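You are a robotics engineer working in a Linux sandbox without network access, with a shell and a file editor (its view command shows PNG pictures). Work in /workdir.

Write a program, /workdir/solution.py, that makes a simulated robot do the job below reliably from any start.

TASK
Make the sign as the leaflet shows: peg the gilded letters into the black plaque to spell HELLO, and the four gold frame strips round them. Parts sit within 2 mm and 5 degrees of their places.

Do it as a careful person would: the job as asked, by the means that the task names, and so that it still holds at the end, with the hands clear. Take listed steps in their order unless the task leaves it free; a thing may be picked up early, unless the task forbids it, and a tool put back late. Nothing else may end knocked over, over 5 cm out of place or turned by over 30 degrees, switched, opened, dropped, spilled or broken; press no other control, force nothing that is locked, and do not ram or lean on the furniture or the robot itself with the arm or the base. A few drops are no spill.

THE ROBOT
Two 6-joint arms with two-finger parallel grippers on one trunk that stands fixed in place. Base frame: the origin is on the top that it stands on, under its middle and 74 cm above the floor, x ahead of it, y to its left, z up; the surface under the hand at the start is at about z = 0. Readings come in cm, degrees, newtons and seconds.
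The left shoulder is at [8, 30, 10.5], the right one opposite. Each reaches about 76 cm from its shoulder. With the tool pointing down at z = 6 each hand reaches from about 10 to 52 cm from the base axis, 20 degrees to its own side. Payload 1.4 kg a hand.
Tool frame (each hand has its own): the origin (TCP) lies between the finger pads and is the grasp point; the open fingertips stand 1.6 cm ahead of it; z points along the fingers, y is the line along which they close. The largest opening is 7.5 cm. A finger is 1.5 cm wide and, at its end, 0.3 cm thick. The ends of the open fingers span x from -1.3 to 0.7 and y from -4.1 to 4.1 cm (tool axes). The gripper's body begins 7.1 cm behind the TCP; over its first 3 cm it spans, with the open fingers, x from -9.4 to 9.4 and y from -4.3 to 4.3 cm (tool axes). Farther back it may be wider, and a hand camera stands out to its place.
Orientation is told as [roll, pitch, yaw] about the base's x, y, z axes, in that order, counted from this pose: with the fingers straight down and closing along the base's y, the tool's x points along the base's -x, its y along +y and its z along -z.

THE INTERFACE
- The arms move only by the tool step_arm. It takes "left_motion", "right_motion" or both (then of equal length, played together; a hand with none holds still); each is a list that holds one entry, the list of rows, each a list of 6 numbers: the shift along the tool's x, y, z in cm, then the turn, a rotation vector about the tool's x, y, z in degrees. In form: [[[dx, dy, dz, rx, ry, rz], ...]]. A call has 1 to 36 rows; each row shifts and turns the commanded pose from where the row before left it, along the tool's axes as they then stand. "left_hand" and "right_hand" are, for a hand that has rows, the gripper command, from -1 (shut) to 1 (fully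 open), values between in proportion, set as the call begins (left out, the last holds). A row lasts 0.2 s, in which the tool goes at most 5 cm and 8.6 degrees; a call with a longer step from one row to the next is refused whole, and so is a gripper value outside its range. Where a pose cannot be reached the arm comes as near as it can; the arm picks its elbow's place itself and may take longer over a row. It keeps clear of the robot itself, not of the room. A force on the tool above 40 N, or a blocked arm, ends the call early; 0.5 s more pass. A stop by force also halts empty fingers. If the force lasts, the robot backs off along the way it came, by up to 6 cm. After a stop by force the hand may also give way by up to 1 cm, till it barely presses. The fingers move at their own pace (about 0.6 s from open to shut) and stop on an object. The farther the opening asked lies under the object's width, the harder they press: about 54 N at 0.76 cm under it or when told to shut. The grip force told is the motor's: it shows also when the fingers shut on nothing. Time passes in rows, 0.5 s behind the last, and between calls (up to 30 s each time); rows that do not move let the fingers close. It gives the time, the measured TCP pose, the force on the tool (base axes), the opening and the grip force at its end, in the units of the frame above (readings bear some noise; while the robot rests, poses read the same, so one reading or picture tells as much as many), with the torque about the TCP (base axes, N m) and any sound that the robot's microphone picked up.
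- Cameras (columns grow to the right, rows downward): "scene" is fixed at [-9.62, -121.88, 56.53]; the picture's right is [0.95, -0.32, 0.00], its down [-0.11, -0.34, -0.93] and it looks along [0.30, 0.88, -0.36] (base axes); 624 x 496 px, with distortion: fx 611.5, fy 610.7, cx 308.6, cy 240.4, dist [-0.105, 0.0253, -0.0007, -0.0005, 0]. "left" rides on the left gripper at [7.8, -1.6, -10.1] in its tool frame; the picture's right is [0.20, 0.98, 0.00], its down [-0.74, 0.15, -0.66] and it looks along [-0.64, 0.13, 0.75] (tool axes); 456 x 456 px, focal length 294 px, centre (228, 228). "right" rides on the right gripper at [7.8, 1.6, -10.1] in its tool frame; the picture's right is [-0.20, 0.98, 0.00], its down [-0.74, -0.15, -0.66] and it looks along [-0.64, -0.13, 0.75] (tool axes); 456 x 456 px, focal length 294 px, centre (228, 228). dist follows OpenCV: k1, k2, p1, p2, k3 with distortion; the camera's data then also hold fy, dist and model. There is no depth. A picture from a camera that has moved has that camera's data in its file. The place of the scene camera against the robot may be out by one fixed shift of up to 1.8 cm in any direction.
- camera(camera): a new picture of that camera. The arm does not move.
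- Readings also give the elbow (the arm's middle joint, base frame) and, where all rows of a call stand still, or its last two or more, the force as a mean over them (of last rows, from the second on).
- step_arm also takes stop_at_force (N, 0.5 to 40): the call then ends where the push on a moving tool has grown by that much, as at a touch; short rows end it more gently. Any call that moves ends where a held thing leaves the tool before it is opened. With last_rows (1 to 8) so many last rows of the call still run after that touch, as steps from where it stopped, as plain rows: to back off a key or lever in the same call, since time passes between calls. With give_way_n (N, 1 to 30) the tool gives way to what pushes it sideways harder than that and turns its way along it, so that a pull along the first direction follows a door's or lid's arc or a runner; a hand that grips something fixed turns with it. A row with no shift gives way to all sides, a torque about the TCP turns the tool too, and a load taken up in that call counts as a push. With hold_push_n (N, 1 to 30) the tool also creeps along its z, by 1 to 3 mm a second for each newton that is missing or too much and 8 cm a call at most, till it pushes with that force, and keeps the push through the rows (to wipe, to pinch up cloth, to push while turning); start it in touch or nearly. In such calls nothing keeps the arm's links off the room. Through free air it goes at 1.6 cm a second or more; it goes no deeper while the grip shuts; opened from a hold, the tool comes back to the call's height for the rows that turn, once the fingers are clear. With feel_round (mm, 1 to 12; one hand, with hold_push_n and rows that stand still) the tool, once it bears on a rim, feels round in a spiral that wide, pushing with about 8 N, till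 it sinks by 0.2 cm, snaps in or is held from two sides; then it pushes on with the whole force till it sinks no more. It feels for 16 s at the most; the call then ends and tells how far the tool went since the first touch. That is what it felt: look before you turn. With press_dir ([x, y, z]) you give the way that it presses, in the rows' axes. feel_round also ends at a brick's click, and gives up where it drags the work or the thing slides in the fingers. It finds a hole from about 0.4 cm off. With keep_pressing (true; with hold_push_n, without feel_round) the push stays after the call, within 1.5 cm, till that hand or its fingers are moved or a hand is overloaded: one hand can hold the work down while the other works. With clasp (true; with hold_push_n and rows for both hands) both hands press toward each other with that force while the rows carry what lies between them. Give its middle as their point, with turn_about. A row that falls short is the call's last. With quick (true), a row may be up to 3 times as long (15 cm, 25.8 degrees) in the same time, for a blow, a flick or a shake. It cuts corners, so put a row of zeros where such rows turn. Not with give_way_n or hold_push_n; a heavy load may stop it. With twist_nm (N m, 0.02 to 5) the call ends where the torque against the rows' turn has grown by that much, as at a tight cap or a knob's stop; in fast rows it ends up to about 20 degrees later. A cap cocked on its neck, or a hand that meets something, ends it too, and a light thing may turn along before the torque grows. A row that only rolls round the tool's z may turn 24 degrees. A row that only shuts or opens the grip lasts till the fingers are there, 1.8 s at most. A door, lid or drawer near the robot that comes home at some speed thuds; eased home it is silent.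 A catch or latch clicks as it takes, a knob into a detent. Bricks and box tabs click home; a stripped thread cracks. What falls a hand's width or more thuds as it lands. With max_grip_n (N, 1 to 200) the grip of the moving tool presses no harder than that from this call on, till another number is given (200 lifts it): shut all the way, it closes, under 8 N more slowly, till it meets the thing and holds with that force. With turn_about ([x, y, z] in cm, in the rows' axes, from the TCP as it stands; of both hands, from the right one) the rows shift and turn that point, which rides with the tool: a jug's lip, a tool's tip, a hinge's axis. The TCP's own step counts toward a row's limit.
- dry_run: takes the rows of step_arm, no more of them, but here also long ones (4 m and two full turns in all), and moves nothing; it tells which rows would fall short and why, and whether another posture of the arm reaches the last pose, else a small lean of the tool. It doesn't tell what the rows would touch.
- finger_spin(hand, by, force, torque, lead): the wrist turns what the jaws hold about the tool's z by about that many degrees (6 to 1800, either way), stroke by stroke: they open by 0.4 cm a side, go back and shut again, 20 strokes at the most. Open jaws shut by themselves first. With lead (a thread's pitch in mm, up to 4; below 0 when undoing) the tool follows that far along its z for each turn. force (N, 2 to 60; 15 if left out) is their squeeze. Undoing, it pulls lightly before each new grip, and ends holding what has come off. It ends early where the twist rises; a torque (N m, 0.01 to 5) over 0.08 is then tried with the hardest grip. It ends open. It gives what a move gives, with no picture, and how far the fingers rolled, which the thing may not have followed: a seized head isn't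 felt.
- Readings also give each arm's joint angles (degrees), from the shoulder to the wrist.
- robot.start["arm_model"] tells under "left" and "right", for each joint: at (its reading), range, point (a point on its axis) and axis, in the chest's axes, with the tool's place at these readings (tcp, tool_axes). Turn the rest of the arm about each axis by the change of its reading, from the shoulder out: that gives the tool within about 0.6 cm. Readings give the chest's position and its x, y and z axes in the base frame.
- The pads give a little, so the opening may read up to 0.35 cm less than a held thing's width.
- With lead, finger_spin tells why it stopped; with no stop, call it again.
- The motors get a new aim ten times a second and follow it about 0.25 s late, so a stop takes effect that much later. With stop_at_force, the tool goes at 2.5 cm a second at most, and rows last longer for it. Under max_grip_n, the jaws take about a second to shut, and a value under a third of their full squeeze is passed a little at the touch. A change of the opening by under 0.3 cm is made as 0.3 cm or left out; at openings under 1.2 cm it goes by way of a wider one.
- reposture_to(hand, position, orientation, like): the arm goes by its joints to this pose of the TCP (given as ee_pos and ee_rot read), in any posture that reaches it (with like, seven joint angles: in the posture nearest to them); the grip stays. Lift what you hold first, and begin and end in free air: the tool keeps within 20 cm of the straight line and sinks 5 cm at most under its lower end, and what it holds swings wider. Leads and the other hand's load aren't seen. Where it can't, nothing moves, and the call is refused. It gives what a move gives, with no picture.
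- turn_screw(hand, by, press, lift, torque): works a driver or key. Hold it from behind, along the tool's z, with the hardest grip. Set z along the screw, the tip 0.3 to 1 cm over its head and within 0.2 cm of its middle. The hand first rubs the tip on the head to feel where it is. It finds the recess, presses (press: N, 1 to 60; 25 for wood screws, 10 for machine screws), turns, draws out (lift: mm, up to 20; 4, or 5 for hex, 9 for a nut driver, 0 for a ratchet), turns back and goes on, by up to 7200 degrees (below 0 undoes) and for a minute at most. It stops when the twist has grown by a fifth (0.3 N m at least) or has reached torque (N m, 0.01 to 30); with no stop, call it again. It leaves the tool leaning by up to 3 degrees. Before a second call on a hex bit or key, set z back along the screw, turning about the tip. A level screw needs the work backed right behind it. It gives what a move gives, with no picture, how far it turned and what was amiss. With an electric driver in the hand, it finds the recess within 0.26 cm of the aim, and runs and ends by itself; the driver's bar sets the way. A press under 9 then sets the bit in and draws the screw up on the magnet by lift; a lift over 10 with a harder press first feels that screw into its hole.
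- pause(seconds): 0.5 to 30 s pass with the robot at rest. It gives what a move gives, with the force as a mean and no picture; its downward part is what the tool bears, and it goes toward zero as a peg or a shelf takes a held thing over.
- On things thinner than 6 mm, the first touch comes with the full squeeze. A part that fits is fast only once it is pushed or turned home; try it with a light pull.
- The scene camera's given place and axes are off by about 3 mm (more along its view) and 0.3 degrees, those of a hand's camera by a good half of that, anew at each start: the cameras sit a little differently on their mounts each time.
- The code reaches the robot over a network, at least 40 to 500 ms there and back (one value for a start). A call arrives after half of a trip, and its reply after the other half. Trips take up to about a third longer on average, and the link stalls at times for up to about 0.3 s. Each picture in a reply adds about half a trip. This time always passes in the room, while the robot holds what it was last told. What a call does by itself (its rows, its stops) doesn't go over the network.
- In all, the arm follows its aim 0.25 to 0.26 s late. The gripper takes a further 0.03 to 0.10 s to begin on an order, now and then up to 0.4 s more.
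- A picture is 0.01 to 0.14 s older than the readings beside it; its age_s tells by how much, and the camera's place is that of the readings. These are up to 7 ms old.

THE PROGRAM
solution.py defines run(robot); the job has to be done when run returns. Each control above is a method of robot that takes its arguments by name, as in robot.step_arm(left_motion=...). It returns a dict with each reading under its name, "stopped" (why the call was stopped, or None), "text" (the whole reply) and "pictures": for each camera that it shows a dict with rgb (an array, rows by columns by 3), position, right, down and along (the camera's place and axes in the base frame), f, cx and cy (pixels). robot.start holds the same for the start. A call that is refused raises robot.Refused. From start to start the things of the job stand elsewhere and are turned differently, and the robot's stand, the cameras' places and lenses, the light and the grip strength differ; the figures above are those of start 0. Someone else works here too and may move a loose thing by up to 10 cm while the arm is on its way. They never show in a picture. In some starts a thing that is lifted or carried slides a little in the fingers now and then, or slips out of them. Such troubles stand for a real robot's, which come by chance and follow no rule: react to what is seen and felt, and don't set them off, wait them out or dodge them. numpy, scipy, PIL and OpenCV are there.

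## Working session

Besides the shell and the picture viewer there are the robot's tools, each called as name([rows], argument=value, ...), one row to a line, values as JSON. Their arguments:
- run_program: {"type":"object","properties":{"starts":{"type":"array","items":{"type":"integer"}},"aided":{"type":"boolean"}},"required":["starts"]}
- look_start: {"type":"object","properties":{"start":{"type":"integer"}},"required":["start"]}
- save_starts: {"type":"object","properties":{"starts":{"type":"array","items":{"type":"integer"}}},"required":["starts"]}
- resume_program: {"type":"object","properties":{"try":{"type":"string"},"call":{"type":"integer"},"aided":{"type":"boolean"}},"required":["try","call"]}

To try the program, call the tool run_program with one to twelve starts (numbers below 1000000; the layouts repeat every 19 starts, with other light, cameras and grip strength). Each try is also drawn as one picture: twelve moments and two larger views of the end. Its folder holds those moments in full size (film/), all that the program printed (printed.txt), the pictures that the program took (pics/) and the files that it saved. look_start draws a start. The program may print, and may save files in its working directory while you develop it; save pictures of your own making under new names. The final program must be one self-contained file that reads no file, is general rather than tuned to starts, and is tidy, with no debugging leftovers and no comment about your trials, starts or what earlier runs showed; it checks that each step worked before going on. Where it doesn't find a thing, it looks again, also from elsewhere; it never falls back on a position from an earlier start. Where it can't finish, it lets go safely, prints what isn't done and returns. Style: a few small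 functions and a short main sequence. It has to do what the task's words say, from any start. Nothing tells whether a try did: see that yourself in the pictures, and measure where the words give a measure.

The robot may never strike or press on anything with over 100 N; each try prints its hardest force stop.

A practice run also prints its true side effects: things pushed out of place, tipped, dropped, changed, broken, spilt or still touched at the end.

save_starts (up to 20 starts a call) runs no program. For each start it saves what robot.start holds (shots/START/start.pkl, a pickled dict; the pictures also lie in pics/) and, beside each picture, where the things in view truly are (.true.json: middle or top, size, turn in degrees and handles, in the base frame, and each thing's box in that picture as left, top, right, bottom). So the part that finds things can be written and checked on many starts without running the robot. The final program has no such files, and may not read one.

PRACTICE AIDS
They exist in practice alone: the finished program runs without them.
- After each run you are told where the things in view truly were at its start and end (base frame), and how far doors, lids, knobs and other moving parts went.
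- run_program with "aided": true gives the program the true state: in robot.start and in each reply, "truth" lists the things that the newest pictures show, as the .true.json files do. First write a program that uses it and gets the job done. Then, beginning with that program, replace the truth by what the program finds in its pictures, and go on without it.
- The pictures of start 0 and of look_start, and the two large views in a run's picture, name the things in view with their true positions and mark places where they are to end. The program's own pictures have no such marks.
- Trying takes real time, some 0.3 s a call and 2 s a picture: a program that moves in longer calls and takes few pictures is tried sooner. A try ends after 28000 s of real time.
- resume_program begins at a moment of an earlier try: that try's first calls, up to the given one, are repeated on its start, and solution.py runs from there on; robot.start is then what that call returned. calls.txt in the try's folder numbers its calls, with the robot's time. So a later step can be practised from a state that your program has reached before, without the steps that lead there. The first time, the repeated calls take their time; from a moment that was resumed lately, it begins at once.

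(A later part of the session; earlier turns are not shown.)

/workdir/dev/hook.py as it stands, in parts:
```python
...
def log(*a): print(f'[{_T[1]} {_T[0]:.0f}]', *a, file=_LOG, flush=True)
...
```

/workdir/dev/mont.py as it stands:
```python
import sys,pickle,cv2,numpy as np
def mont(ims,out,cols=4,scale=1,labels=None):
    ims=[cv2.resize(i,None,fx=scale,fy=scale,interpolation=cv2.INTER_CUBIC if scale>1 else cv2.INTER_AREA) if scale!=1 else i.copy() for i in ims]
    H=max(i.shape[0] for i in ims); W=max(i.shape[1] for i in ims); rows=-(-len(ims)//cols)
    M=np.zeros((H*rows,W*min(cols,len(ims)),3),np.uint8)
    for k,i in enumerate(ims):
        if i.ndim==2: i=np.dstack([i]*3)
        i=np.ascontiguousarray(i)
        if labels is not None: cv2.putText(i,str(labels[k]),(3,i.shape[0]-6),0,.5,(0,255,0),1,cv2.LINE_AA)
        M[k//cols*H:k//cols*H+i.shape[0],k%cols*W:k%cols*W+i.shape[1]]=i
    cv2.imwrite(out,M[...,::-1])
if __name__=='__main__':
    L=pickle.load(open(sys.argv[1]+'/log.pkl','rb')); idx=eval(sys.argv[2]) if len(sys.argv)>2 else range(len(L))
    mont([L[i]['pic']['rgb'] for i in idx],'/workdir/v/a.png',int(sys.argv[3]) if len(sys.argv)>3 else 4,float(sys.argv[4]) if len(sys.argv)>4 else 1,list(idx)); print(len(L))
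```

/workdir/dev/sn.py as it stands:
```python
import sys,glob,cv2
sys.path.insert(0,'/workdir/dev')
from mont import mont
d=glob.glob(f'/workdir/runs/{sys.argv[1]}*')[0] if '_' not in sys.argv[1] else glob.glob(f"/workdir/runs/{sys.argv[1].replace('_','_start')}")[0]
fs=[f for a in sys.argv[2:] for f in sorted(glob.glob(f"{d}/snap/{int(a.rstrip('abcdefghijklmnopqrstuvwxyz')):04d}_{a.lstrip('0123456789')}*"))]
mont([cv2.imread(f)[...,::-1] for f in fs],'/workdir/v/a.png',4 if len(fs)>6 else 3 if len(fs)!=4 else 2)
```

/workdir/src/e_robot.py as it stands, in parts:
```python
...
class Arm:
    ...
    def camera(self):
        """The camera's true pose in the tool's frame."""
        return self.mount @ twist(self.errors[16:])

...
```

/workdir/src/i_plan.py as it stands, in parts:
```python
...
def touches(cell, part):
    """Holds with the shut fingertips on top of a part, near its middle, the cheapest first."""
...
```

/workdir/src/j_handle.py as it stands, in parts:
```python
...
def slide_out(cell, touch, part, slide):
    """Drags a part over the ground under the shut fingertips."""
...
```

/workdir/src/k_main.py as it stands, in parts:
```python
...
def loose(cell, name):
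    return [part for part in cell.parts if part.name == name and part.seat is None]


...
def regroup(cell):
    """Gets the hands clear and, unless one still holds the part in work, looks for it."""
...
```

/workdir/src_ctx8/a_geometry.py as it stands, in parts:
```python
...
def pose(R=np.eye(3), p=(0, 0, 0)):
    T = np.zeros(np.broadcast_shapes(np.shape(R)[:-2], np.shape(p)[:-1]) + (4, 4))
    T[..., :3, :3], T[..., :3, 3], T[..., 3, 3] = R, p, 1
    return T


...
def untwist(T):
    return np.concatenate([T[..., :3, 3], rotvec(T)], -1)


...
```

```bash
cd /workdir && cat src/f_room.py && cat runs/029_start98/log.txt | cut -c1-260 | head -60
```

```text
# -------------------------------------------------------------------------------------------- room

LOOKS = orientations(8)
HEADROOM, LIFT = 7.0, 3.0
# The project board with its blocks and rails, in the frame of the plaque where it first lies.
BOARD = [((-36, -7.4, -3), (36, 18.6, -1.3)), ((-34, -3, -3), (-20.8, 13.5, -0.3)),
         ((19.5, -3.9, -3), (25.5, 3.1, -0.3)), ((-8.4, 9, -3), (-7.6, 17, -0.3)), ((7.6, 9, -3), (8.4, 17, -0.3)),
         ((21, 7.25, -3), (30, 8.15, -0.3)), ((21, 14.25, -3), (30, 15.15, -0.3))]
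LEAFLET = ((0, -21.5, 0), (20, 21.5, 31))
LEAFLET_LEAN = 29
TRUNK = [((-5, -5, 0), (5, 5, 10)), ((-30, -2.5, 0), (2.5, 2.5, 24)), ((-30, -2.5, 0), (-2, 2.5, 90))]


def boxes_distance(points, T, boxes):
    local = apply(inv(T), points.reshape(-1, 3)).astype(np.float32)
    return np.min([box_distance(local, *box) for box in boxes], 0).reshape(points.shape[:-1])


class Cell:
    """The two arms and what is known of the things round them."""

    def __init__(self, robot):
        self.arms = [Arm(robot, "left", 1), Arm(robot, "right", -1)]
        self.plaque = self.board = self.leaflet = self.in_work = None
        self.parts, self.setbacks = [], collections.Counter()

    def other(self, arm):
        return self.arms[arm is self.arms[0]]

    def missing(self):
        """The names of the parts whose whereabouts are not known."""
        return KIT - collections.Counter(part.name for part in self.parts)

    def forget(self, in_doubt):
        """Drops what is known of the loose parts that are in doubt."""
        self.parts = [part for part in self.parts if part.seat is not None or not in_doubt(part)]

    def patience_used(self):
        """The number of setbacks at the present stage of the job."""
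        return self.setbacks[sum(part.seat is not None for part in self.parts)]

    def whim(self, count=None):
        """Random costs, so that a plan that has failed is not made again and again."""
        return RANDOM.uniform(0, min(3 * self.patience_used(), 9), count)

    def tall_distance(self, points):
        """How far points are from the trunk and the leaflet, or from where the latter may stand."""
        trunk = boxes_distance(points, pose(), TRUNK)
        if self.leaflet is None:
            return np.minimum(trunk, 0.9 * (44 + 0.5 * points[..., 2] - points[..., 0]))
        return np.minimum(trunk, boxes_distance(points, self.leaflet, [LEAFLET]))

    def ground_distance(self, points):
        return np.minimum(np.minimum(points[..., 2], boxes_distance(points, self.board, BOARD)),
                          boxes_distance(points, self.plaque, [((-15, -5.6, -3), (15, 5.6, 0))]))

    def air_gap(self, arm, q, alone=False, headroom=HEADROOM, width=None):
        """The clearance of the arm and its load on their way over the parts, at each joint position.

        `alone` supposes that the other arm gets out of the way.
        """
        points = arm.points(width)
        centres, radii = arm_balls(arm.side, q + arm.errors[6:12])
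        points = np.concatenate([apply(arm.tool(q), points), centres[:, 5:]], 1)
        gaps = np.minimum(self.tall_distance(points), points[..., 2] - headroom + 2)
        shoulder = box_distance(points - (6, -30 * arm.side, 0), (-4, -4, 0), (4, 4, 25))
        gaps = np.minimum(gaps, shoulder if alone else self.other(arm).distance(points) - 1)
        gaps[:, 5 - len(radii):] -= radii[5:]
        own = norm(points[:, :5 - len(radii), None] - centres[:, None, :6], axis=3) - radii[:6]
        return np.minimum(np.minimum(gaps.min(1), own.min((1, 2))), joint_margin(q))

    def finger_room(self, arm, tool, width, part):
        """The room that the hand has to spare among the things on the table, other than that part."""
        local = np.vstack([hand_points(arm.side, width), finger_points(width) - 1.5 * Z])
        points = apply(tool, local)
        gaps = [self.ground_distance(points)] + [other.distance(points) - 0.1 for other in self.parts
                                                 if other is not part and norm(other.pose[:3, 3] - tool[:3, 3]) < 30]
        return (np.min(gaps, 0) - 0.07 * (1.5 - local[:, 2])).min()

    def view_of(self, view, part=None):
        """The view without the known parts that stand in front of this one, or without all of them."""
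        eye = view.camera[:3, 3]
        reach = part.distance(eye[None]) + 1 if part else np.inf
        return view.without([hull for other in self.parts if other is not part and other.distance(eye[None]) < reach
                             for hull in other.hulls()])


def overhead(arm, tool):
    """The joints for the tool raised till the hand and its load clear the parts, leaning where it has to."""
    q = within_limits(arm.joints_for(over(tool, np.arange(0, 20, 0.5)[:, None])), 2)
    return q[np.argmax(apply(arm.tool(q), arm.points())[..., 2].min(1) > HEADROOM)]


def withdraw(arm, way):
    """Moves the tool straight that way, then up clear of the parts."""
    clear = arm.attainable(shift(way) @ arm.tool())
    arm.glide(clear, 1.2)
    arm.sweep([overhead(arm, clear)])


def rise(cell, arm):
    """Lifts a hand that is down among the parts."""
    if arm.load and pegged(cell, arm.load):
        unpeg(cell, arm)
    if apply(arm.tool(), arm.points())[:, 2].min() < HEADROOM - 1.5:
        withdraw(arm, LIFT * Z)


def route(cell, arm, goal):
    """The corners of a free way to a joint position, or None."""
    start = arm.joints
    need = min(2, cell.air_gap(arm, np.array([start, goal])).min() - 0.3)

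    def free(a, b):
        path = np.linspace(a, b, int(np.abs(b - a).max() / 4) + 3)
        return all(cell.air_gap(arm, part).min() > need for part in (path[2::5], path))

    if free(start, goal):
        return [goal]
    reached = [[[start]], [[goal]]]
    backed = arm.joints_for(arm.tool(np.array([goal, start]))[:, None] @ shift(np.c_[[-6, -12]] * Z)).reshape(-1, 6)
    strays = start + (goal - start) * RANDOM.uniform(size=(200, 1)) + RANDOM.normal(0, np.c_[10:50:0.2], (200, 6))
    for via in within_limits(np.vstack([strays[:8], backed, strays[8:]]), 4):
        if cell.air_gap(arm, via[None])[0] < 2:
            continue
        links = [next((way + [via] for way in ways[:7] if free(way[-1], via)), None) for ways in reached]
        if all(links):
            return links[0][1:] + links[1][-2::-1]
        for ways, link in zip(reached, links):
            ways += [link] if link else []


def travel(cell, arm, goal):
    rise(cell, arm)
    corners = route(cell, arm, goal)
    if corners is None:
        raise Setback("there is no free way for the arm")
    stopped = arm.sweep(corners)
    if stopped:
        raise Setback(stopped)


def park(cell, arm):
    """Takes the hand out to its own side, clear of the work."""
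    goal = arm.joints_for(pose(rot(60 * arm.side * Z) @ rot(-25 * Y) @ FINGERS_DOWN, (17, 49 * arm.side, 22)))
    if np.abs(goal - arm.joints).max() > 8:
        travel(cell, arm, goal)


def in_sight(cameras, points):
    """Which points each camera would show beyond its fingers."""
    x, y, z = np.moveaxis(apply(inv(cameras), points), -1, 0)
    return (np.abs(x) < 0.72 * z) & (y > -0.73 * z) & (y < -0.17 * z) & (z < 52)


def viewpoints(arm, points, distance):
    """Joint positions from which the camera has all the points in sight, and its way of looking from each."""
    camera = arm.camera()
    ray = camera[:3, :3] @ unit(np.array([0, -0.43, 1]))
    turns = rot(RANDOM.normal(0, 20, 3)) @ LOOKS
    turns = turns[turns[:, 2] @ ray < -0.45]
    aims = camera[:3, 3] + ray * distance * RANDOM.uniform(1, 1.2, (len(turns), 1))
    tools = pose(turns, np.mean(points, 0) - (turns @ aims[..., None])[..., 0])
    keep = in_sight(tools @ camera, points).all(1) & (joint_margin(solve_joints(arm.side, tools)) > 0)
    q = arm.joints_for(tools[keep])
    return q[joint_margin(q) > 4], (turns[keep] @ ray)[joint_margin(q) > 4]


def look_from(cell, arm, options, costs):
    """Takes a picture from the cheapest of the joint positions that the arm can get to."""
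    rise(cell, arm)
    order = np.argsort(costs + 0.1 * np.abs(options - arm.joints).max(1))
    for k in range(0, len(order), 20):
        batch = options[order[k:k + 20]]
        for q in batch[cell.air_gap(arm, batch) > 2][:2]:
            corners = route(cell, arm, q)
            if corners and not arm.sweep(corners):
                return arm.look()
    raise Setback("there is no place to look from")


[376 0] == checkpoint long strip
[376 0] slides [(inf, None), (np.float64(20.4), array([1.8, 0. , 0. ])), (np.float64(19.9), array([2.08, 1.2 , 0.  ])), (np.float64(24.5), array([1.5, 2.6, 0. ])), (np.float64(31.2), array([0., 3., 0.])), (inf, array([-0., -3.,  0.])), (np.float64(23.9), array
[380 854] sight [-0.07  0.    0.   -0.   -0.02  0.24] 0.7 0.86
[386 864]   touch [ 0.14  0.12 -0.15 -0.16  0.28 -0.07] [-2.6, 3.6, 5.6]
[387 869]   slid [ 2.17  1.13 -1.02] [-4.0, 0.7, 2.2]
[390 873] SETBACK no long strip is in sight and free to be gripped 
[412 922] inspect long strip [36.28  0.05  1.52 79.79 77.72 60.85] 33 [('lo', 31)] 0.57 0.74
[418 940] inspect long strip [ 37.61   0.05   1.63 -52.52 -50.82  76.69] 98 [('lo', 93)] 0.69 0.73
[418 940] == checkpoint long strip
[418 940] chosen long strip left 42.0 [   7.35   -1.3     0.7    15.7  -119.27 -119.27] 1.4 part [ 37.61   0.05   1.63 -52.52 -50.82  76.69]
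[423 952] sight [-0.2  -0.11 -0.01 -0.07  0.24  0.12] 0.82 0.9
[425 955] sight [-0.14  0.09 -0.02 -0.1   0.19  0.02] 0.77 0.9
[430 962]   held up [ 0.15  0.03 -0.09 -0.12  0.35  0.16] [4.1, 5.6, 15.9]
[436 970] gripped 1.4 1.3 52.3 [ 0.06  0.11  0.06 -0.04 -0.07 -0.35] [5.2, 1.1, 5.8]
[439 974]   in hand [ 0.02  0.05 -0.   -0.02 -0.01 -0.42] 0.77 0.92
[439 974] handover right [ -0.68   0.     1.87   0.   150.     0.  ] 1.2 [ 33.27   2.24  18.01 -82.79 -42.4  101.96] 2.0212152939051977
[439 974] == checkpoint hand
[441 977]   in hand [ 0.01  0.01 -0.    0.   -0.01  0.07] 0.77 0.81
[445 988] sight [-0.07  0.05  0.03  0.31  0.02  0.02] 0.45 0.75
[447 990] sight [ 0.14 -0.09 -0.03 -0.04 -0.09 -0.25] 0.44 0.72
[451 997] gripped 1.2 1.12 52.0 [-0.01 -0.01  0.04  0.07  0.   -0.17] [0.9, 2.1, -0.3]
[456 1006]   in hand [-0.1  -0.03 -0.01 -0.    0.21  0.03] 0.52 0.75
[456 1006] == checkpoint peg
[460 1017]   sign [-0.07 -0.08  0.02  0.12  0.04  0.02] 0.67 43 0.3 [0.67, 0.67, 0.67] 
[461 1017]   sign [-0.14 -0.09  0.03 -0.09  0.53  0.08] 0.54 2 0.7 [0.54, 0.53, 0.54, 0.54, 0.38] 
[462 1017]   sign [-0.07 -0.08  0.02  0.1   0.07  0.03] 0.69 45 0 [0.69] 
[462 1017]   sign [-0.07 -0.08  0.02  0.1   0.07  0.03] 0.69 45 0.35 [0.69, 0.69, 0.69] 
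[462 1017]   in hand [ 0.03 -0.03 -0.11  0.44  0.94  0.37] 0.76 0.81
[464 1022]   sign [-0.06 -0.05 -0.05 -0.05  0.31  0.08] 0.54 3 0.7 [0.55, 0.55, 0.54, 0.54, 0.26] 
[465 1022]   sign [ 0.01 -0.04  0.03  0.24  0.11  0.22] 0.69 21 0 [0.69] 
[465 1022]   sign [ 0.01 -0.04  0.03  0.24  0.11  0.22] 0.69 21 0.35 [0.69, 0.69, 0.69] 
[465 1022]   in hand [ 0.01 -0.04  0.09  0.24  0.12 -0.01] 0.76 0.82
[465 1022] line up [-0.02  0.17  0.02 -0.02  0.12 -0.07] [-0.3, -0.4, 1.6]
[467 1026]   sign [ 0.06 -0.06 -0.05  0.09  0.21  0.03] 0.55 3 0.7 [0.45, 0.55, 0.55, 0.54, 0.51] 
[468 1026]   sign [ 0.   -0.06  0.04  0.22  0.1   0.23] 0.69 26 0 [0.69] 
[468 1026]   sign [ 0.01 -0.06  0.04  0.21  0.1   0.22] 0.69 26 0.35 [0.69, 0.69, 0.69] 
[468 1026]   in hand [-0.04 -0.    0.03  0.14  0.09 -0.03] 0.76 0.82
[468 1026] line up [ 0.07  0.14  0.14  0.07  0.09 -0.08] [-0.2, -0.3, 2.2]
[470 1031]   sign [-0.06 -0.06 -0.07 -0.04  0.32  0.13] 0.53 1 0.7 [0.56, 0.56, 0.53, 0.54, 0.48] 
[471 1031]   sign [-0.   -0.06  0.05  0.21  0.13  0.2 ] 0.69 23 0 [0.69] 
[471 1031]   sign [ 0.   -0.06  0.05  0.2   0.13  0.2 ] 0.69 23 0.35 [0.69, 0.69, 0.69] 
[471 1031]   in hand [ 0.01  0.01 -0.05  0.14 -0.04 -0.08] 0.76 0.81
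[471 1031] line up [-0.16  0.03  0.01 -0.16  0.    0.03] [1.2, 0.6, 1.8]
[473 1035]   sign [-0.1  -0.04 -0.03 -0.07  0.35  0.12] 0.54 2 0.7 [0.56, 0.55, 0.54, 0.53, 0.5] 
[474 1035]   sign [ 0.01 -0.06  0.05  0.2   0.12  0.2 ] 0.7 25 0 [0.7] 
[474 1035]   sign [ 0.01 -0.06  0.05  0.2   0.12  0.2 ] 0.7 25 0.35 [0.7, 0.7, 0.7] 
[474 1035]   in hand [ 0.03 -0.01  0.01  0.13  0.11 -0.02] 0.74 0.82
[474 1035] line up [-0.04 -0.03 -0.04 -0.04 -0.03  0.03] [-0.6, -0.8, 1.8]
[476 1039]   sign [-0.02  0.   -0.12  0.06  0.19  0.23] 0.56 6 0.7 [0.56, 0.56, 0.56, 0.36, 0.23] 
[477 1039]   sign [-0.   -0.06  0.05  0.2   0.16  0.22] 0.71 10 0 [0.71] 
[477 1039]   sign [-0.   -0.06  0.05  0.2   0.16  0.22] 0.71 10 0.35 [0.71, 0.71, 0.71] 
[477 1039]   in hand [-0.06  0.01  0.03  0.07  1.07  0.01] 0.77 0.82
[477 1039]   at [ 0.01  0.07  0.19  0.01 -0.2  -0.24] [-1.0, -0.7, 7.2]
[479 1048]   stopped: stopped in row 6 (right hand): the force on the tool changed by as much as was asked; the commanded pose now lies on the row's line, as far along as the tool got
[479 1048]   pushed [ 0.12 -0.02 -0.04  0.12 -0.27 -0.13] [-2.5, -3.4, 3.3]
[484 1053]   sign [ 0.07 -0.03 -0.01  0.16  0.32 -0.01] 0.55 8 0.7 [0.55, 0.55, 0.55, 0.55, 0.55] 
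[486 1057]   sign [ 0.07 -0.1  -0.02  0.07  0.17  0.05] 0.56 1 0.7 [0.51, 0.56, 0.56, 0.55, 0.55] 
[488 1061]   sign [-0.03 -0.01  0.    0.14  0.13  0.14] 0.56 -8 0.7 [0.56, 0.56, 0.56, 0.56, 0.56] 
[488 1061] seated long strip [-0.01 -0.08] 0.67 0.86; [-0.   -0.07] 0.68 0.86; [0.06 1.42] 0.31 0.71; flip 1.1
[488 1061] == checkpoint short strip
```

```bash
cd /workdir && python dev/sn.py 030_98 381 390 424 428 && tail -30 runs/030_start98/calls.txt | cut -c1-300
```

```text
408 911.3 s step_arm
409 911.7 s camera
410 918.8 s step_arm
411 923.0 s step_arm
412 923.3 s camera
413 925.3 s step_arm
414 925.8 s camera
415 930.1 s step_arm
416 934.3 s step_arm
417 934.6 s camera
418 937.0 s step_arm
419 937.4 s camera
420 943.2 s step_arm
421 947.4 s step_arm
422 950.7 s step_arm
423 952.1 s step_arm
424 952.5 s camera
425 955.0 s step_arm
426 957.5 s step_arm
427 961.8 s step_arm
428 962.2 s camera
429 964.0 s step_arm
430 965.5 s step_arm
431 965.9 s camera
432 968.2 s step_arm
433 968.5 s camera
434 974.2 s step_arm
435 974.7 s camera
436 979.0 s step_arm
437 979.3 s camera
```

View /workdir/v/a.png

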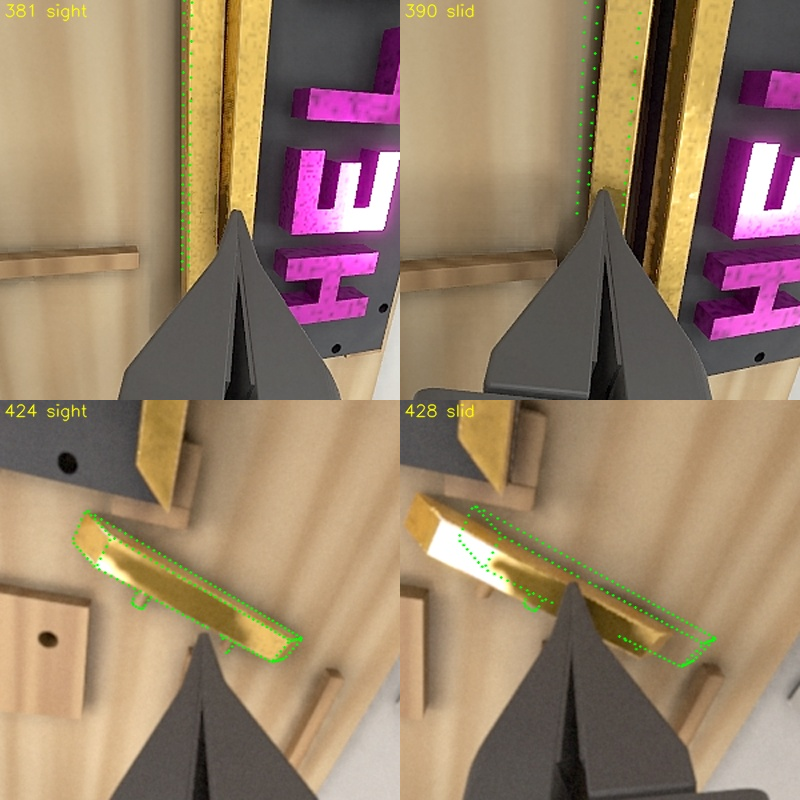

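```bash
cd /workdir && cat > dev/x_slide.py <<'E'

def truth(arm):
    r = arm.robot.camera(camera="scene")
    log('   truth', [(t['name'][:5], t['centre'], t['yaw']) for t in r.get('truth', []) if 'strip' in t['name']])


def make_sign(cell):
    truth(cell.arms[0])
    for y, slide in ((-24, -1.8 * Y), (-24, 1.8 * Y), (-43, 1.3 * X + 1.3 * Y), (-43, -1.3 * X - 1.3 * Y)):
        part = min(loose(cell, "short strip"), key=lambda p: abs(p.pose[1, 3] - y))
        log('== slide', part.name, slide, untwist(part.pose))
        hold = touches(cell, part)[0]
        slide_out(cell, hold, part, slide)
        truth(hold.arm)
        cell.in_work = part
        regroup(cell)
    raise RuntimeError('enough')
E
R="028_start98 376" dev/build.sh dev/x_slide.py; cat dev/build.sh
```

```text
2028 solution.py
#!/bin/bash
# [R="dir call"] dev/build.sh [experiment.py] : src/* + experiment + recorder -> solution.py  (R = resume from a checkpoint)
cd /workdir; cat src/*.py "$@" dev/hook.py > solution.py
if [ -n "$R" ]; then set -- $R; echo "RESUME = ('$1', $2)" >> solution.py; fi
python -m py_compile solution.py && wc -l solution.py
```

resume_program(try="028_start98", call=376, aided=true)

```text
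start 98: the program ran to its end; ended at 1056 s after 111 calls; force stops 0; side effects: none; picture: runs/031_start98/film.png
truly, at the start (base frame, cm): gilded letter middle [29.4, -38.3, 2.2], turned 124.0 degrees; gilded letter middle [20.3, 24.5, 1.1], turned 165.0 degrees; gilded letter middle [51.7, 20.5, 1.1], turned -80.0 degrees; gilded letter middle [27.8, 34.6, 1.1], turned 101.0 degrees; gilded letter middle [36.3, 35.6, 1.1], turned -151.0 degrees; long frame strip middle [40.7, -5.0, 2.4], turned -90.0 degrees; long frame strip middle [45.5, -5.0, 2.4], turned 90.0 degrees; short frame strip middle [37.2, -43.5, 1.3], turned 136.0 degrees; short frame strip middle [37.6, -23.9, 1.7], turned 161.0 degrees; black sign plaque middle [30.1, -5.0, 1.8], turned -90.0 degrees; sign project board middle [35.7, -5.0, 1.1], turned -90.0 degrees; sign leaflet middle [61.5, -7.7, 13.3], turned -93.0 degrees
truly, at the end (base frame, cm): gilded letter middle [30.1, 4.6, 2.7], turned 90.0 degrees; gilded letter middle [30.1, -0.3, 2.7], turned -90.0 degrees; gilded letter middle [30.1, -9.8, 2.7], turned -91.0 degrees; gilded letter middle [30.1, -5.0, 2.7], turned -90.0 degrees; gilded letter middle [30.1, -14.7, 2.7], turned 90.0 degrees; long frame strip middle [36.8, 0.4, 2.1], turned -90.0 degrees; long frame strip middle [35.1, -5.1, 2.7], turned 90.0 degrees; short frame strip middle [36.5, -44.6, 1.1], turned 137.0 degrees; short frame strip middle [37.7, -24.0, 1.7], turned 161.0 degrees; black sign plaque middle [30.1, -5.0, 1.8], turned -90.0 degrees; sign project board middle [35.7, -5.0, 1.1], turned -90.0 degrees; sign leaflet middle [61.5, -7.7, 13.3], turned -93.0 degrees; masking tape middle [64.7, -72.0, 1.3], turned 110.0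 degrees
Traceback (most recent call last):
  File "solution.py", line 2024, in run
    try: _run(robot)
         ~~~~^^^^^^^
  File "solution.py", line 1937, in run
    make_sign(cell)
    ~~~~~~~~~^^^^^^
  File "solution.py", line 1962, in make_sign
    raise RuntimeError('enough')
RuntimeError: enough
```

```bash
cd /workdir && cut -c1-220 runs/031_start98/log.txt | grep -v "^ " | head -50; ls runs/031_start98/snap | grep slid
```

```text
[377 0]    truth [('long ', [36.8, 0.4, 2.1], -90.0), ('long ', [35.1, -5.1, 2.7], 90.0), ('short', [37.2, -43.5, 1.3], 136.0), ('short', [37.6, -23.9, 1.7], 161.0)]
[377 0] == slide short strip [-0.  -1.8 -0. ] [ 37.14 -24.51   1.57 -85.99  14.83 -15.27]
[382 852] sight [ 0.03  0.02 -0.   -0.11 -0.02 -0.55] 0.39 0.75
[385 859]   touch [ 0.1  -0.09 -0.11  0.08  0.1   0.29] [2.5, -2.6, 5.9]
[386 863]   slid [-0.11 -1.15 -0.02] [-1.4, 1.3, 6.1]
[390 866]    truth [('long ', [36.8, 0.4, 2.1], -90.0), ('long ', [35.1, -5.1, 2.7], 90.0), ('short', [37.2, -43.5, 1.3], 136.0), ('short', [37.6, -23.9, 1.7], 161.0)]
[405 895] inspect short strip [ 37.24 -24.51   1.57 -86.09  15.06 -15.37] 32 [('sh', 26)] 0.41 0.75
[405 895] == slide short strip [0.  1.8 0. ] [ 37.24 -24.51   1.57 -86.09  15.06 -15.37]
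[409 902] sight [ 0.05 -0.12  0.   -0.11 -0.02 -0.43] 0.41 0.73
[415 913]   touch [ 0.05 -0.09 -0.1   0.1   0.14  0.01] [0.2, -1.6, 7.0]
[416 917]   slid [ 1.    1.87 -0.11] [-0.5, -1.1, 0.7]
[420 921]    truth [('long ', [36.8, 0.4, 2.1], -90.0), ('long ', [35.1, -5.1, 2.7], 90.0), ('short', [37.2, -43.5, 1.3], 136.0), ('short', [37.7, -24.0, 1.7], 161.0)]
[435 950] inspect short strip [ 37.31 -24.64   1.62 -85.13  14.77 -15.55] 36 [('sh', 31)] 0.43 0.77
[435 950] == slide short strip [1.3 1.3 0. ] [ 37.15 -43.66   1.16  93.   -31.28 -39.17]
[439 962] sight [ 0.09  0.13 -0.01 -0.    0.01  0.36] 0.45 0.76
[441 967]   touch [ 0.13  0.01 -0.07 -0.08  0.46 -0.1 ] [-0.5, -2.3, 6.6]
[442 972]   slid [ 1.82  1.35 -0.23] [-0.5, -1.6, 2.3]
[446 975]    truth [('long ', [36.8, 0.4, 2.1], -90.0), ('long ', [35.1, -5.1, 2.7], 90.0), ('short', [37.3, -43.6, 1.3], 138.0), ('short', [37.7, -24.0, 1.7], 161.0)]
[461 1004] inspect short strip [ 37.21 -43.67   1.07  94.66 -30.28 -37.26] 41 [('sh', 33)] 0.53 0.77
[461 1004] == slide short strip [-1.3 -1.3 -0. ] [ 37.21 -43.67   1.07  94.66 -30.28 -37.26]
[465 1011] sight [-0.01 -0.01 -0.   -0.05  0.03 -0.05] 0.45 0.76
[467 1017]   touch [-0.   -0.09 -0.19  0.34  0.44 -0.11] [0.7, -1.6, 6.9]
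[468 1021]   slid [-1.6  -1.59 -0.39] [-0.2, 0.4, 1.8]
[472 1025]    truth [('long ', [36.8, 0.4, 2.1], -90.0), ('long ', [35.1, -5.1, 2.7], 90.0), ('short', [36.5, -44.6, 1.1], 137.0), ('short', [37.7, -24.0, 1.7], 161.0)]
[487 1056] inspect short strip [  36.1   -45.07    1.26 -165.43   65.87   -1.05] 23 [('sh', 6)] 0.49 0.6
[487 1056] Traceback (most recent call last):
RuntimeError: enough

[487 1056] cpu 17
0387_slid.jpg
0417_slid.jpg
0443_slid.jpg
0469_slid.jpg
```

```bash
cd /workdir && cat dev/hook.py | head -100; cat dev/ed.py; grep -n "TURNS\|FINGERTIP" src/*.py | cut -c1-200; sed -n 1,112p src/c_arm.py
```

```text
# ---- development only
import pickle, time, traceback, os, glob
np.set_printoptions(precision=2, suppress=True, linewidth=190)
_LOG = open('log.txt', 'w')
_T = [0.0, 0]
RESUME = None
def log(*a): print(f'[{_T[1]} {_T[0]:.0f}]', *a, file=_LOG, flush=True)
def snap(tag, view, shape, T, centre=None):
    os.makedirs('snap', exist_ok=True)
    half = 80 if shape.length < 8 else 150
    c = np.clip(view.project(at(T, shape.middle) if centre is None else centre).round().astype(int), half, 455 - half); k = 200 / half
    im = np.clip((view.rgb / 255.) ** .7 * 280, 0, 255).astype(np.uint8)[c[1] - half:c[1] + half, c[0] - half:c[0] + half]
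    im = cv2.resize(im, (400, 400), interpolation=cv2.INTER_CUBIC)
    for p in visible_edges(shape, T, view)[1]:
        cv2.circle(im, tuple((((p - c + half + .5) * k - .5) * 4).round().astype(int)), 3, (0, 255, 0), -1, cv2.LINE_AA, 2)
    cv2.putText(im, f'{_T[1]} {tag}', (4, 16), 0, .55, (255, 255, 0), 1, cv2.LINE_AA)
    cv2.imwrite(f'snap/{_T[1]:04d}_{tag}.jpg', im[..., ::-1])
def checkpoint(cell, tag):
    log('== checkpoint', tag)
    arms = [{k: v for k, v in a.__dict__.items() if k not in ('robot', 'load')} | {'load': cell.parts.index(a.load) if a.load else None} for a in cell.arms]
    parts = [{k: v for k, v in p.__dict__.items() if k != 'shape'} for p in cell.parts]
    rest = {k: v for k, v in cell.__dict__.items() if k not in ('arms', 'parts', 'in_work')}
    pickle.dump((arms, parts, rest), open(f'cp_{_T[1]}.pkl', 'wb'))
def restore(robot, file):
    arms, parts, rest = pickle.load(open(file, 'rb'))
    cell = Cell.__new__(Cell); cell.__dict__.update(rest); cell.setbacks = collections.Counter(); cell.parts, cell.arms = [], []
    for p in parts:
        cell.parts.append(Part(p['name'], p['pose'])); cell.parts[-1].__dict__.update(p)
    for a in arms:
        arm = Arm.__new__(Arm); arm.__dict__.update(a); arm.robot = robot; arm.load = None if a['load'] is None else cell.parts[a['load']]; cell.arms.append(arm)
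    cell.in_work = next((a.load for a in cell.arms if a.load), None)
    return cell
def resumed(robot):
    if RESUME and robot.start["t"] > 1:
        _T[1] = RESUME[1]
        return restore(robot, f'/workdir/runs/{RESUME[0]}/cp_{RESUME[1]}.pkl')
class Recorder:
    def __init__(s, robot):
        s.robot, s.start, s.Refused = robot, robot.start, robot.Refused
        s.file = open('rec.pkl', 'wb'); s.put('start', {}, robot.start); s.last = robot.start
    def put(s, name, kw, reply):
        reply = dict(reply)
        reply['pictures'] = {c: dict(p, rgb=cv2.imencode('.png', p['rgb'])[1]) for c, p in (reply.get('pictures') or {}).items()}
        pickle.dump((name, kw, reply), s.file); s.file.flush()
    def __getattr__(s, name):
        def call(**kw):
            try: reply = getattr(s.robot, name)(**kw)
            except s.Refused as e:
                s.put(name, kw, {'refused': str(e)}); log('REFUSED', name, e); raise
            s.put(name, kw, reply); _T[0] = reply.get('t', _T[0]); _T[1] += 1; s.last = reply
            if reply.get('stopped'): log('  stopped:', reply['stopped'])
            if 'feel_round' in kw: log('  felt:', [l for l in reply['text'].split('\n') if 'first touch' in l or 'feel' in l][:2])
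            return reply
        return call
_run = run
def run(robot):
    t = time.process_time()
    robot = Recorder(robot); cell = resumed(robot)
    if cell: Cell.__init__ = lambda self, robot: self.__dict__.update(cell.__dict__)
    try: _run(robot)
    except Exception:
        log(traceback.format_exc()); print(traceback.format_exc()[-700:])
    log('cpu', round(time.process_time() - t))
def sub(f, a, b):
    import glob
    f=glob.glob(f'/workdir/src/{f}_*.py')[0] if len(f)==1 else f
    s=open(f).read(); assert s.count(a)==1,(f,a,s.count(a)); open(f,'w').write(s.replace(a,b))
def cut(f, a, b, new):
    import glob
    f=glob.glob(f'/workdir/src/{f}_*.py')[0]
    s=open(f).read(); i=s.index(a); j=s.index(b,i+1) if b else len(s); open(f,'w').write(s[:i]+new+s[j:])
src/c_arm.py:13:FINGERTIP = np.array([0.67, 0.16, 1.47])
src/g_calibration.py:56:        tips = FINGERTIP * [[1, -1, 1], [1, 1, 1]] + np.outer([-0.5, 0.5], arm.width * Y)
src/h_survey.py:3:TURNS = orientations(20)
src/h_survey.py:110:    return search(shape, pose(TURNS, places[votes.argmax()]) @ shift(-shape.patches.mean(0)), views, 4, (1, 1, 1))
src/i_plan.py:170:    tools = pose(TURNS[TURNS[:, 2, 2] < -0.85], at(part.pose, spot) + THICK / 2 * Z) @ shift(-FINGERTIP[2] * Z)
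# -------------------------------------------------------------------------------------------- arms
# Joints: base yaw, shoulder, elbow, wrist pitch, wrist yaw and roll. A side is 1 (left) or -1 (right).

LINKS = [((0, 0, 0), Z), ((2, 0, 10.5), Y), ((0, 0, 26.4), Y), ((-6, 0, 24.5), Y), ((0, 0, 7.4), X), ((0, 0, 0), Z)]
TCP = np.array([4.4, 0, 16.62])
LIMITS = np.array([[-125, 125], [-70, 110], [22, 170], [-88, 88], [-80, 80], [-118, 118]], float)
WEIGHTS = [(1, (0, 0, 13), 14), (2, (-4, 0, 13), 10), (3, (0, 0, 5), 4.5), (4, (0, 0, 3), 4), (5, (0, 0, 7), 6)]
FINGERS_DOWN = np.diag([-1.0, 1, -1])
OPEN = 7.5
# Sections of a finger along the tool's z: z, back x, front x and thickness.
FINGER = np.array([(-7, -9.4, 1, 3.2), (-5, -6, 1, 2.8), (-3, -3.3, 0.9, 1.6), (-1, -1.7, 0.75, 0.8),
                   (0, -1.1, 0.7, 0.55), (1.5, -0.55, 0.6, 0.3)])
FINGERTIP = np.array([0.67, 0.16, 1.47])


def link_frames(side, q):
    """The frames of the six links and of the tool."""
    q = np.asarray(q, float)
    frames = [shift((6, 30 * side, 0))]
    for k, (origin, axis) in enumerate(LINKS):
        frames.append(frames[-1] @ pose(rot(q[..., k, None] * axis), origin))
    return frames[1:] + [frames[-1] @ shift(TCP)]


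def solve_joints(side, T):
    """The elbow-up joint angles for tool poses; out of reach they break the elbow's limit."""
    R = T[..., :3, :3]
    x, y, z = np.moveaxis(at(T, -TCP) - (6, 30 * side, 10.5), -1, 0)
    yaw = np.arctan2(y, x)
    c, s = np.cos(yaw), np.sin(yaw)
    swing = np.arcsin(np.clip(s * R[..., 0, 2] - c * R[..., 1, 2], -1, 1))
    pitch = (np.arctan2(c * R[..., 0, 2] + s * R[..., 1, 2], R[..., 2, 2]) + 1) % (2 * np.pi) - 1
    out, up = np.hypot(x, y) - 2 - 7.4 * np.sin(pitch), z - 7.4 * np.cos(pitch)
    upper, fore = 26.4, np.hypot(6, 24.5)
    bend = np.arccos(np.clip((out ** 2 + up ** 2 - upper ** 2 - fore ** 2) / (2 * upper * fore), -1, 1))
    shoulder = np.arctan2(out, up) - np.arctan2(fore * np.sin(bend), upper + fore * np.cos(bend))
    elbow = bend + np.arctan2(6, 24.5)
    across = np.stack([c * np.cos(pitch), s * np.cos(pitch), -np.sin(pitch)], -1)
    roll = np.arctan2(-(across * R[..., 1]).sum(-1), (across * R[..., 0]).sum(-1))
    return np.degrees(np.stack([yaw, shoulder, elbow, pitch - shoulder - elbow, swing, roll], -1))


def joint_margin(q):
    return np.minimum(q - LIMITS[:, 0], LIMITS[:, 1] - q).min(-1)


def within_limits(q, margin):
    return np.clip(q, LIMITS[:, 0] + margin, LIMITS[:, 1] - margin)


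def joint_loads(q):
    """Roughly the torque that the arm's weight puts on each joint, in N m."""
    frames = link_frames(1, q)
    return np.stack([sum(np.cross(at(frames[k], centre) - frames[j][..., :3, 3], -weight * Z / 100)
                         * (frames[j][..., :3, :3] @ axis) for k, centre, weight in WEIGHTS if k >= j).sum(-1)
                     for j, (_, axis) in enumerate(LINKS)], -1)


def hand_boxes(side):
    """The rail, the wrist, the camera's stalk and the camera, in the tool's frame."""
    y = -1.8 * side
    return [((-9.6, -5.2, -10.5), (1, 5.2, -6.8)), ((-9.4, -3.2, -21), (-1.2, 3.2, -10)),
            ((-2, y - 0.8, -12.6), (8, y + 1.6, -10.4)), ((6.8, y - 1.8, -13.4), (11, y + 1.8, -9.4))]


def finger_section(z):
    return [np.interp(z, FINGER[:, 0], column) for column in FINGER.T[1:]]


def finger_points(width, coarse=1):
    rows = []
    for z in (1.5, 1, 0.5, 0, -0.6, -1.3, -2, -3, -4, -5, -6, -7)[::coarse]:
        back, front, thick = finger_section(z)
        rows += [(x, sign * (width / 2 + t), z) for x in span(back, front, coarse * max(0.6, -z / 2))
                 for t in (0, thick) for sign in (-1, 1)]
    return np.array(rows)


def finger_hulls(width):
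    """The corners of the fingers' convex pieces, the two tips last."""
    return np.array([[(x, sign * (width / 2 + t), z) for z, back, front, thick in FINGER[k:k + 2]
                      for x in (back, front) for t in (0, thick)] for k in range(len(FINGER) - 1) for sign in (-1, 1)])


@functools.cache
def hand_points(side, width, coarse=1):
    boxes = [box_points(*box, 2.5 + coarse) for box in hand_boxes(side)]
    return np.vstack([finger_points(width, coarse)] + boxes)


def finger_distance(points, width):
    x, y, z = np.moveaxis(points, -1, 0)
    back, front, thick = finger_section(z)
    out = np.abs(y) - width / 2
    gaps = np.array([np.maximum(0.8 * (back - x), x - front), np.maximum(-out, 0.9 * (out - thick)),
                     np.maximum(z - 1.5, -7 - z)])
    return norm(np.maximum(gaps, 0), axis=0) + np.minimum(gaps.max(0), 0)


def body_distance(points, side):
    return np.min([box_distance(points, *box) for box in hand_boxes(side)], 0)


def arm_balls(side, q):
    """Balls round the links behind the hand: their centres, and their radii."""
    frames = link_frames(side, q)
    balls = [(0, (0, 0, 3), 4.7), (1, (0, 0, 0), 4.7), (1, (0, 0, 6), 4), (1, (0, 0, 12), 3.6), (1, (0, 0, 19), 4),
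             (2, (0, 0, 0), 5.5), (2, (-5, 0, 5), 4.5), (2, (-6, 0, 11), 3.5), (2, (-6, 0, 17), 3.5),
             (3, (0, 0, 0), 4.5), (3, (-6.5, 0, 6.5), 4.6), (4, (0, 0, 0), 4)]
    return np.stack([at(frames[k], centre) for k, centre, _ in balls], -2), np.array([r for _, _, r in balls])
```

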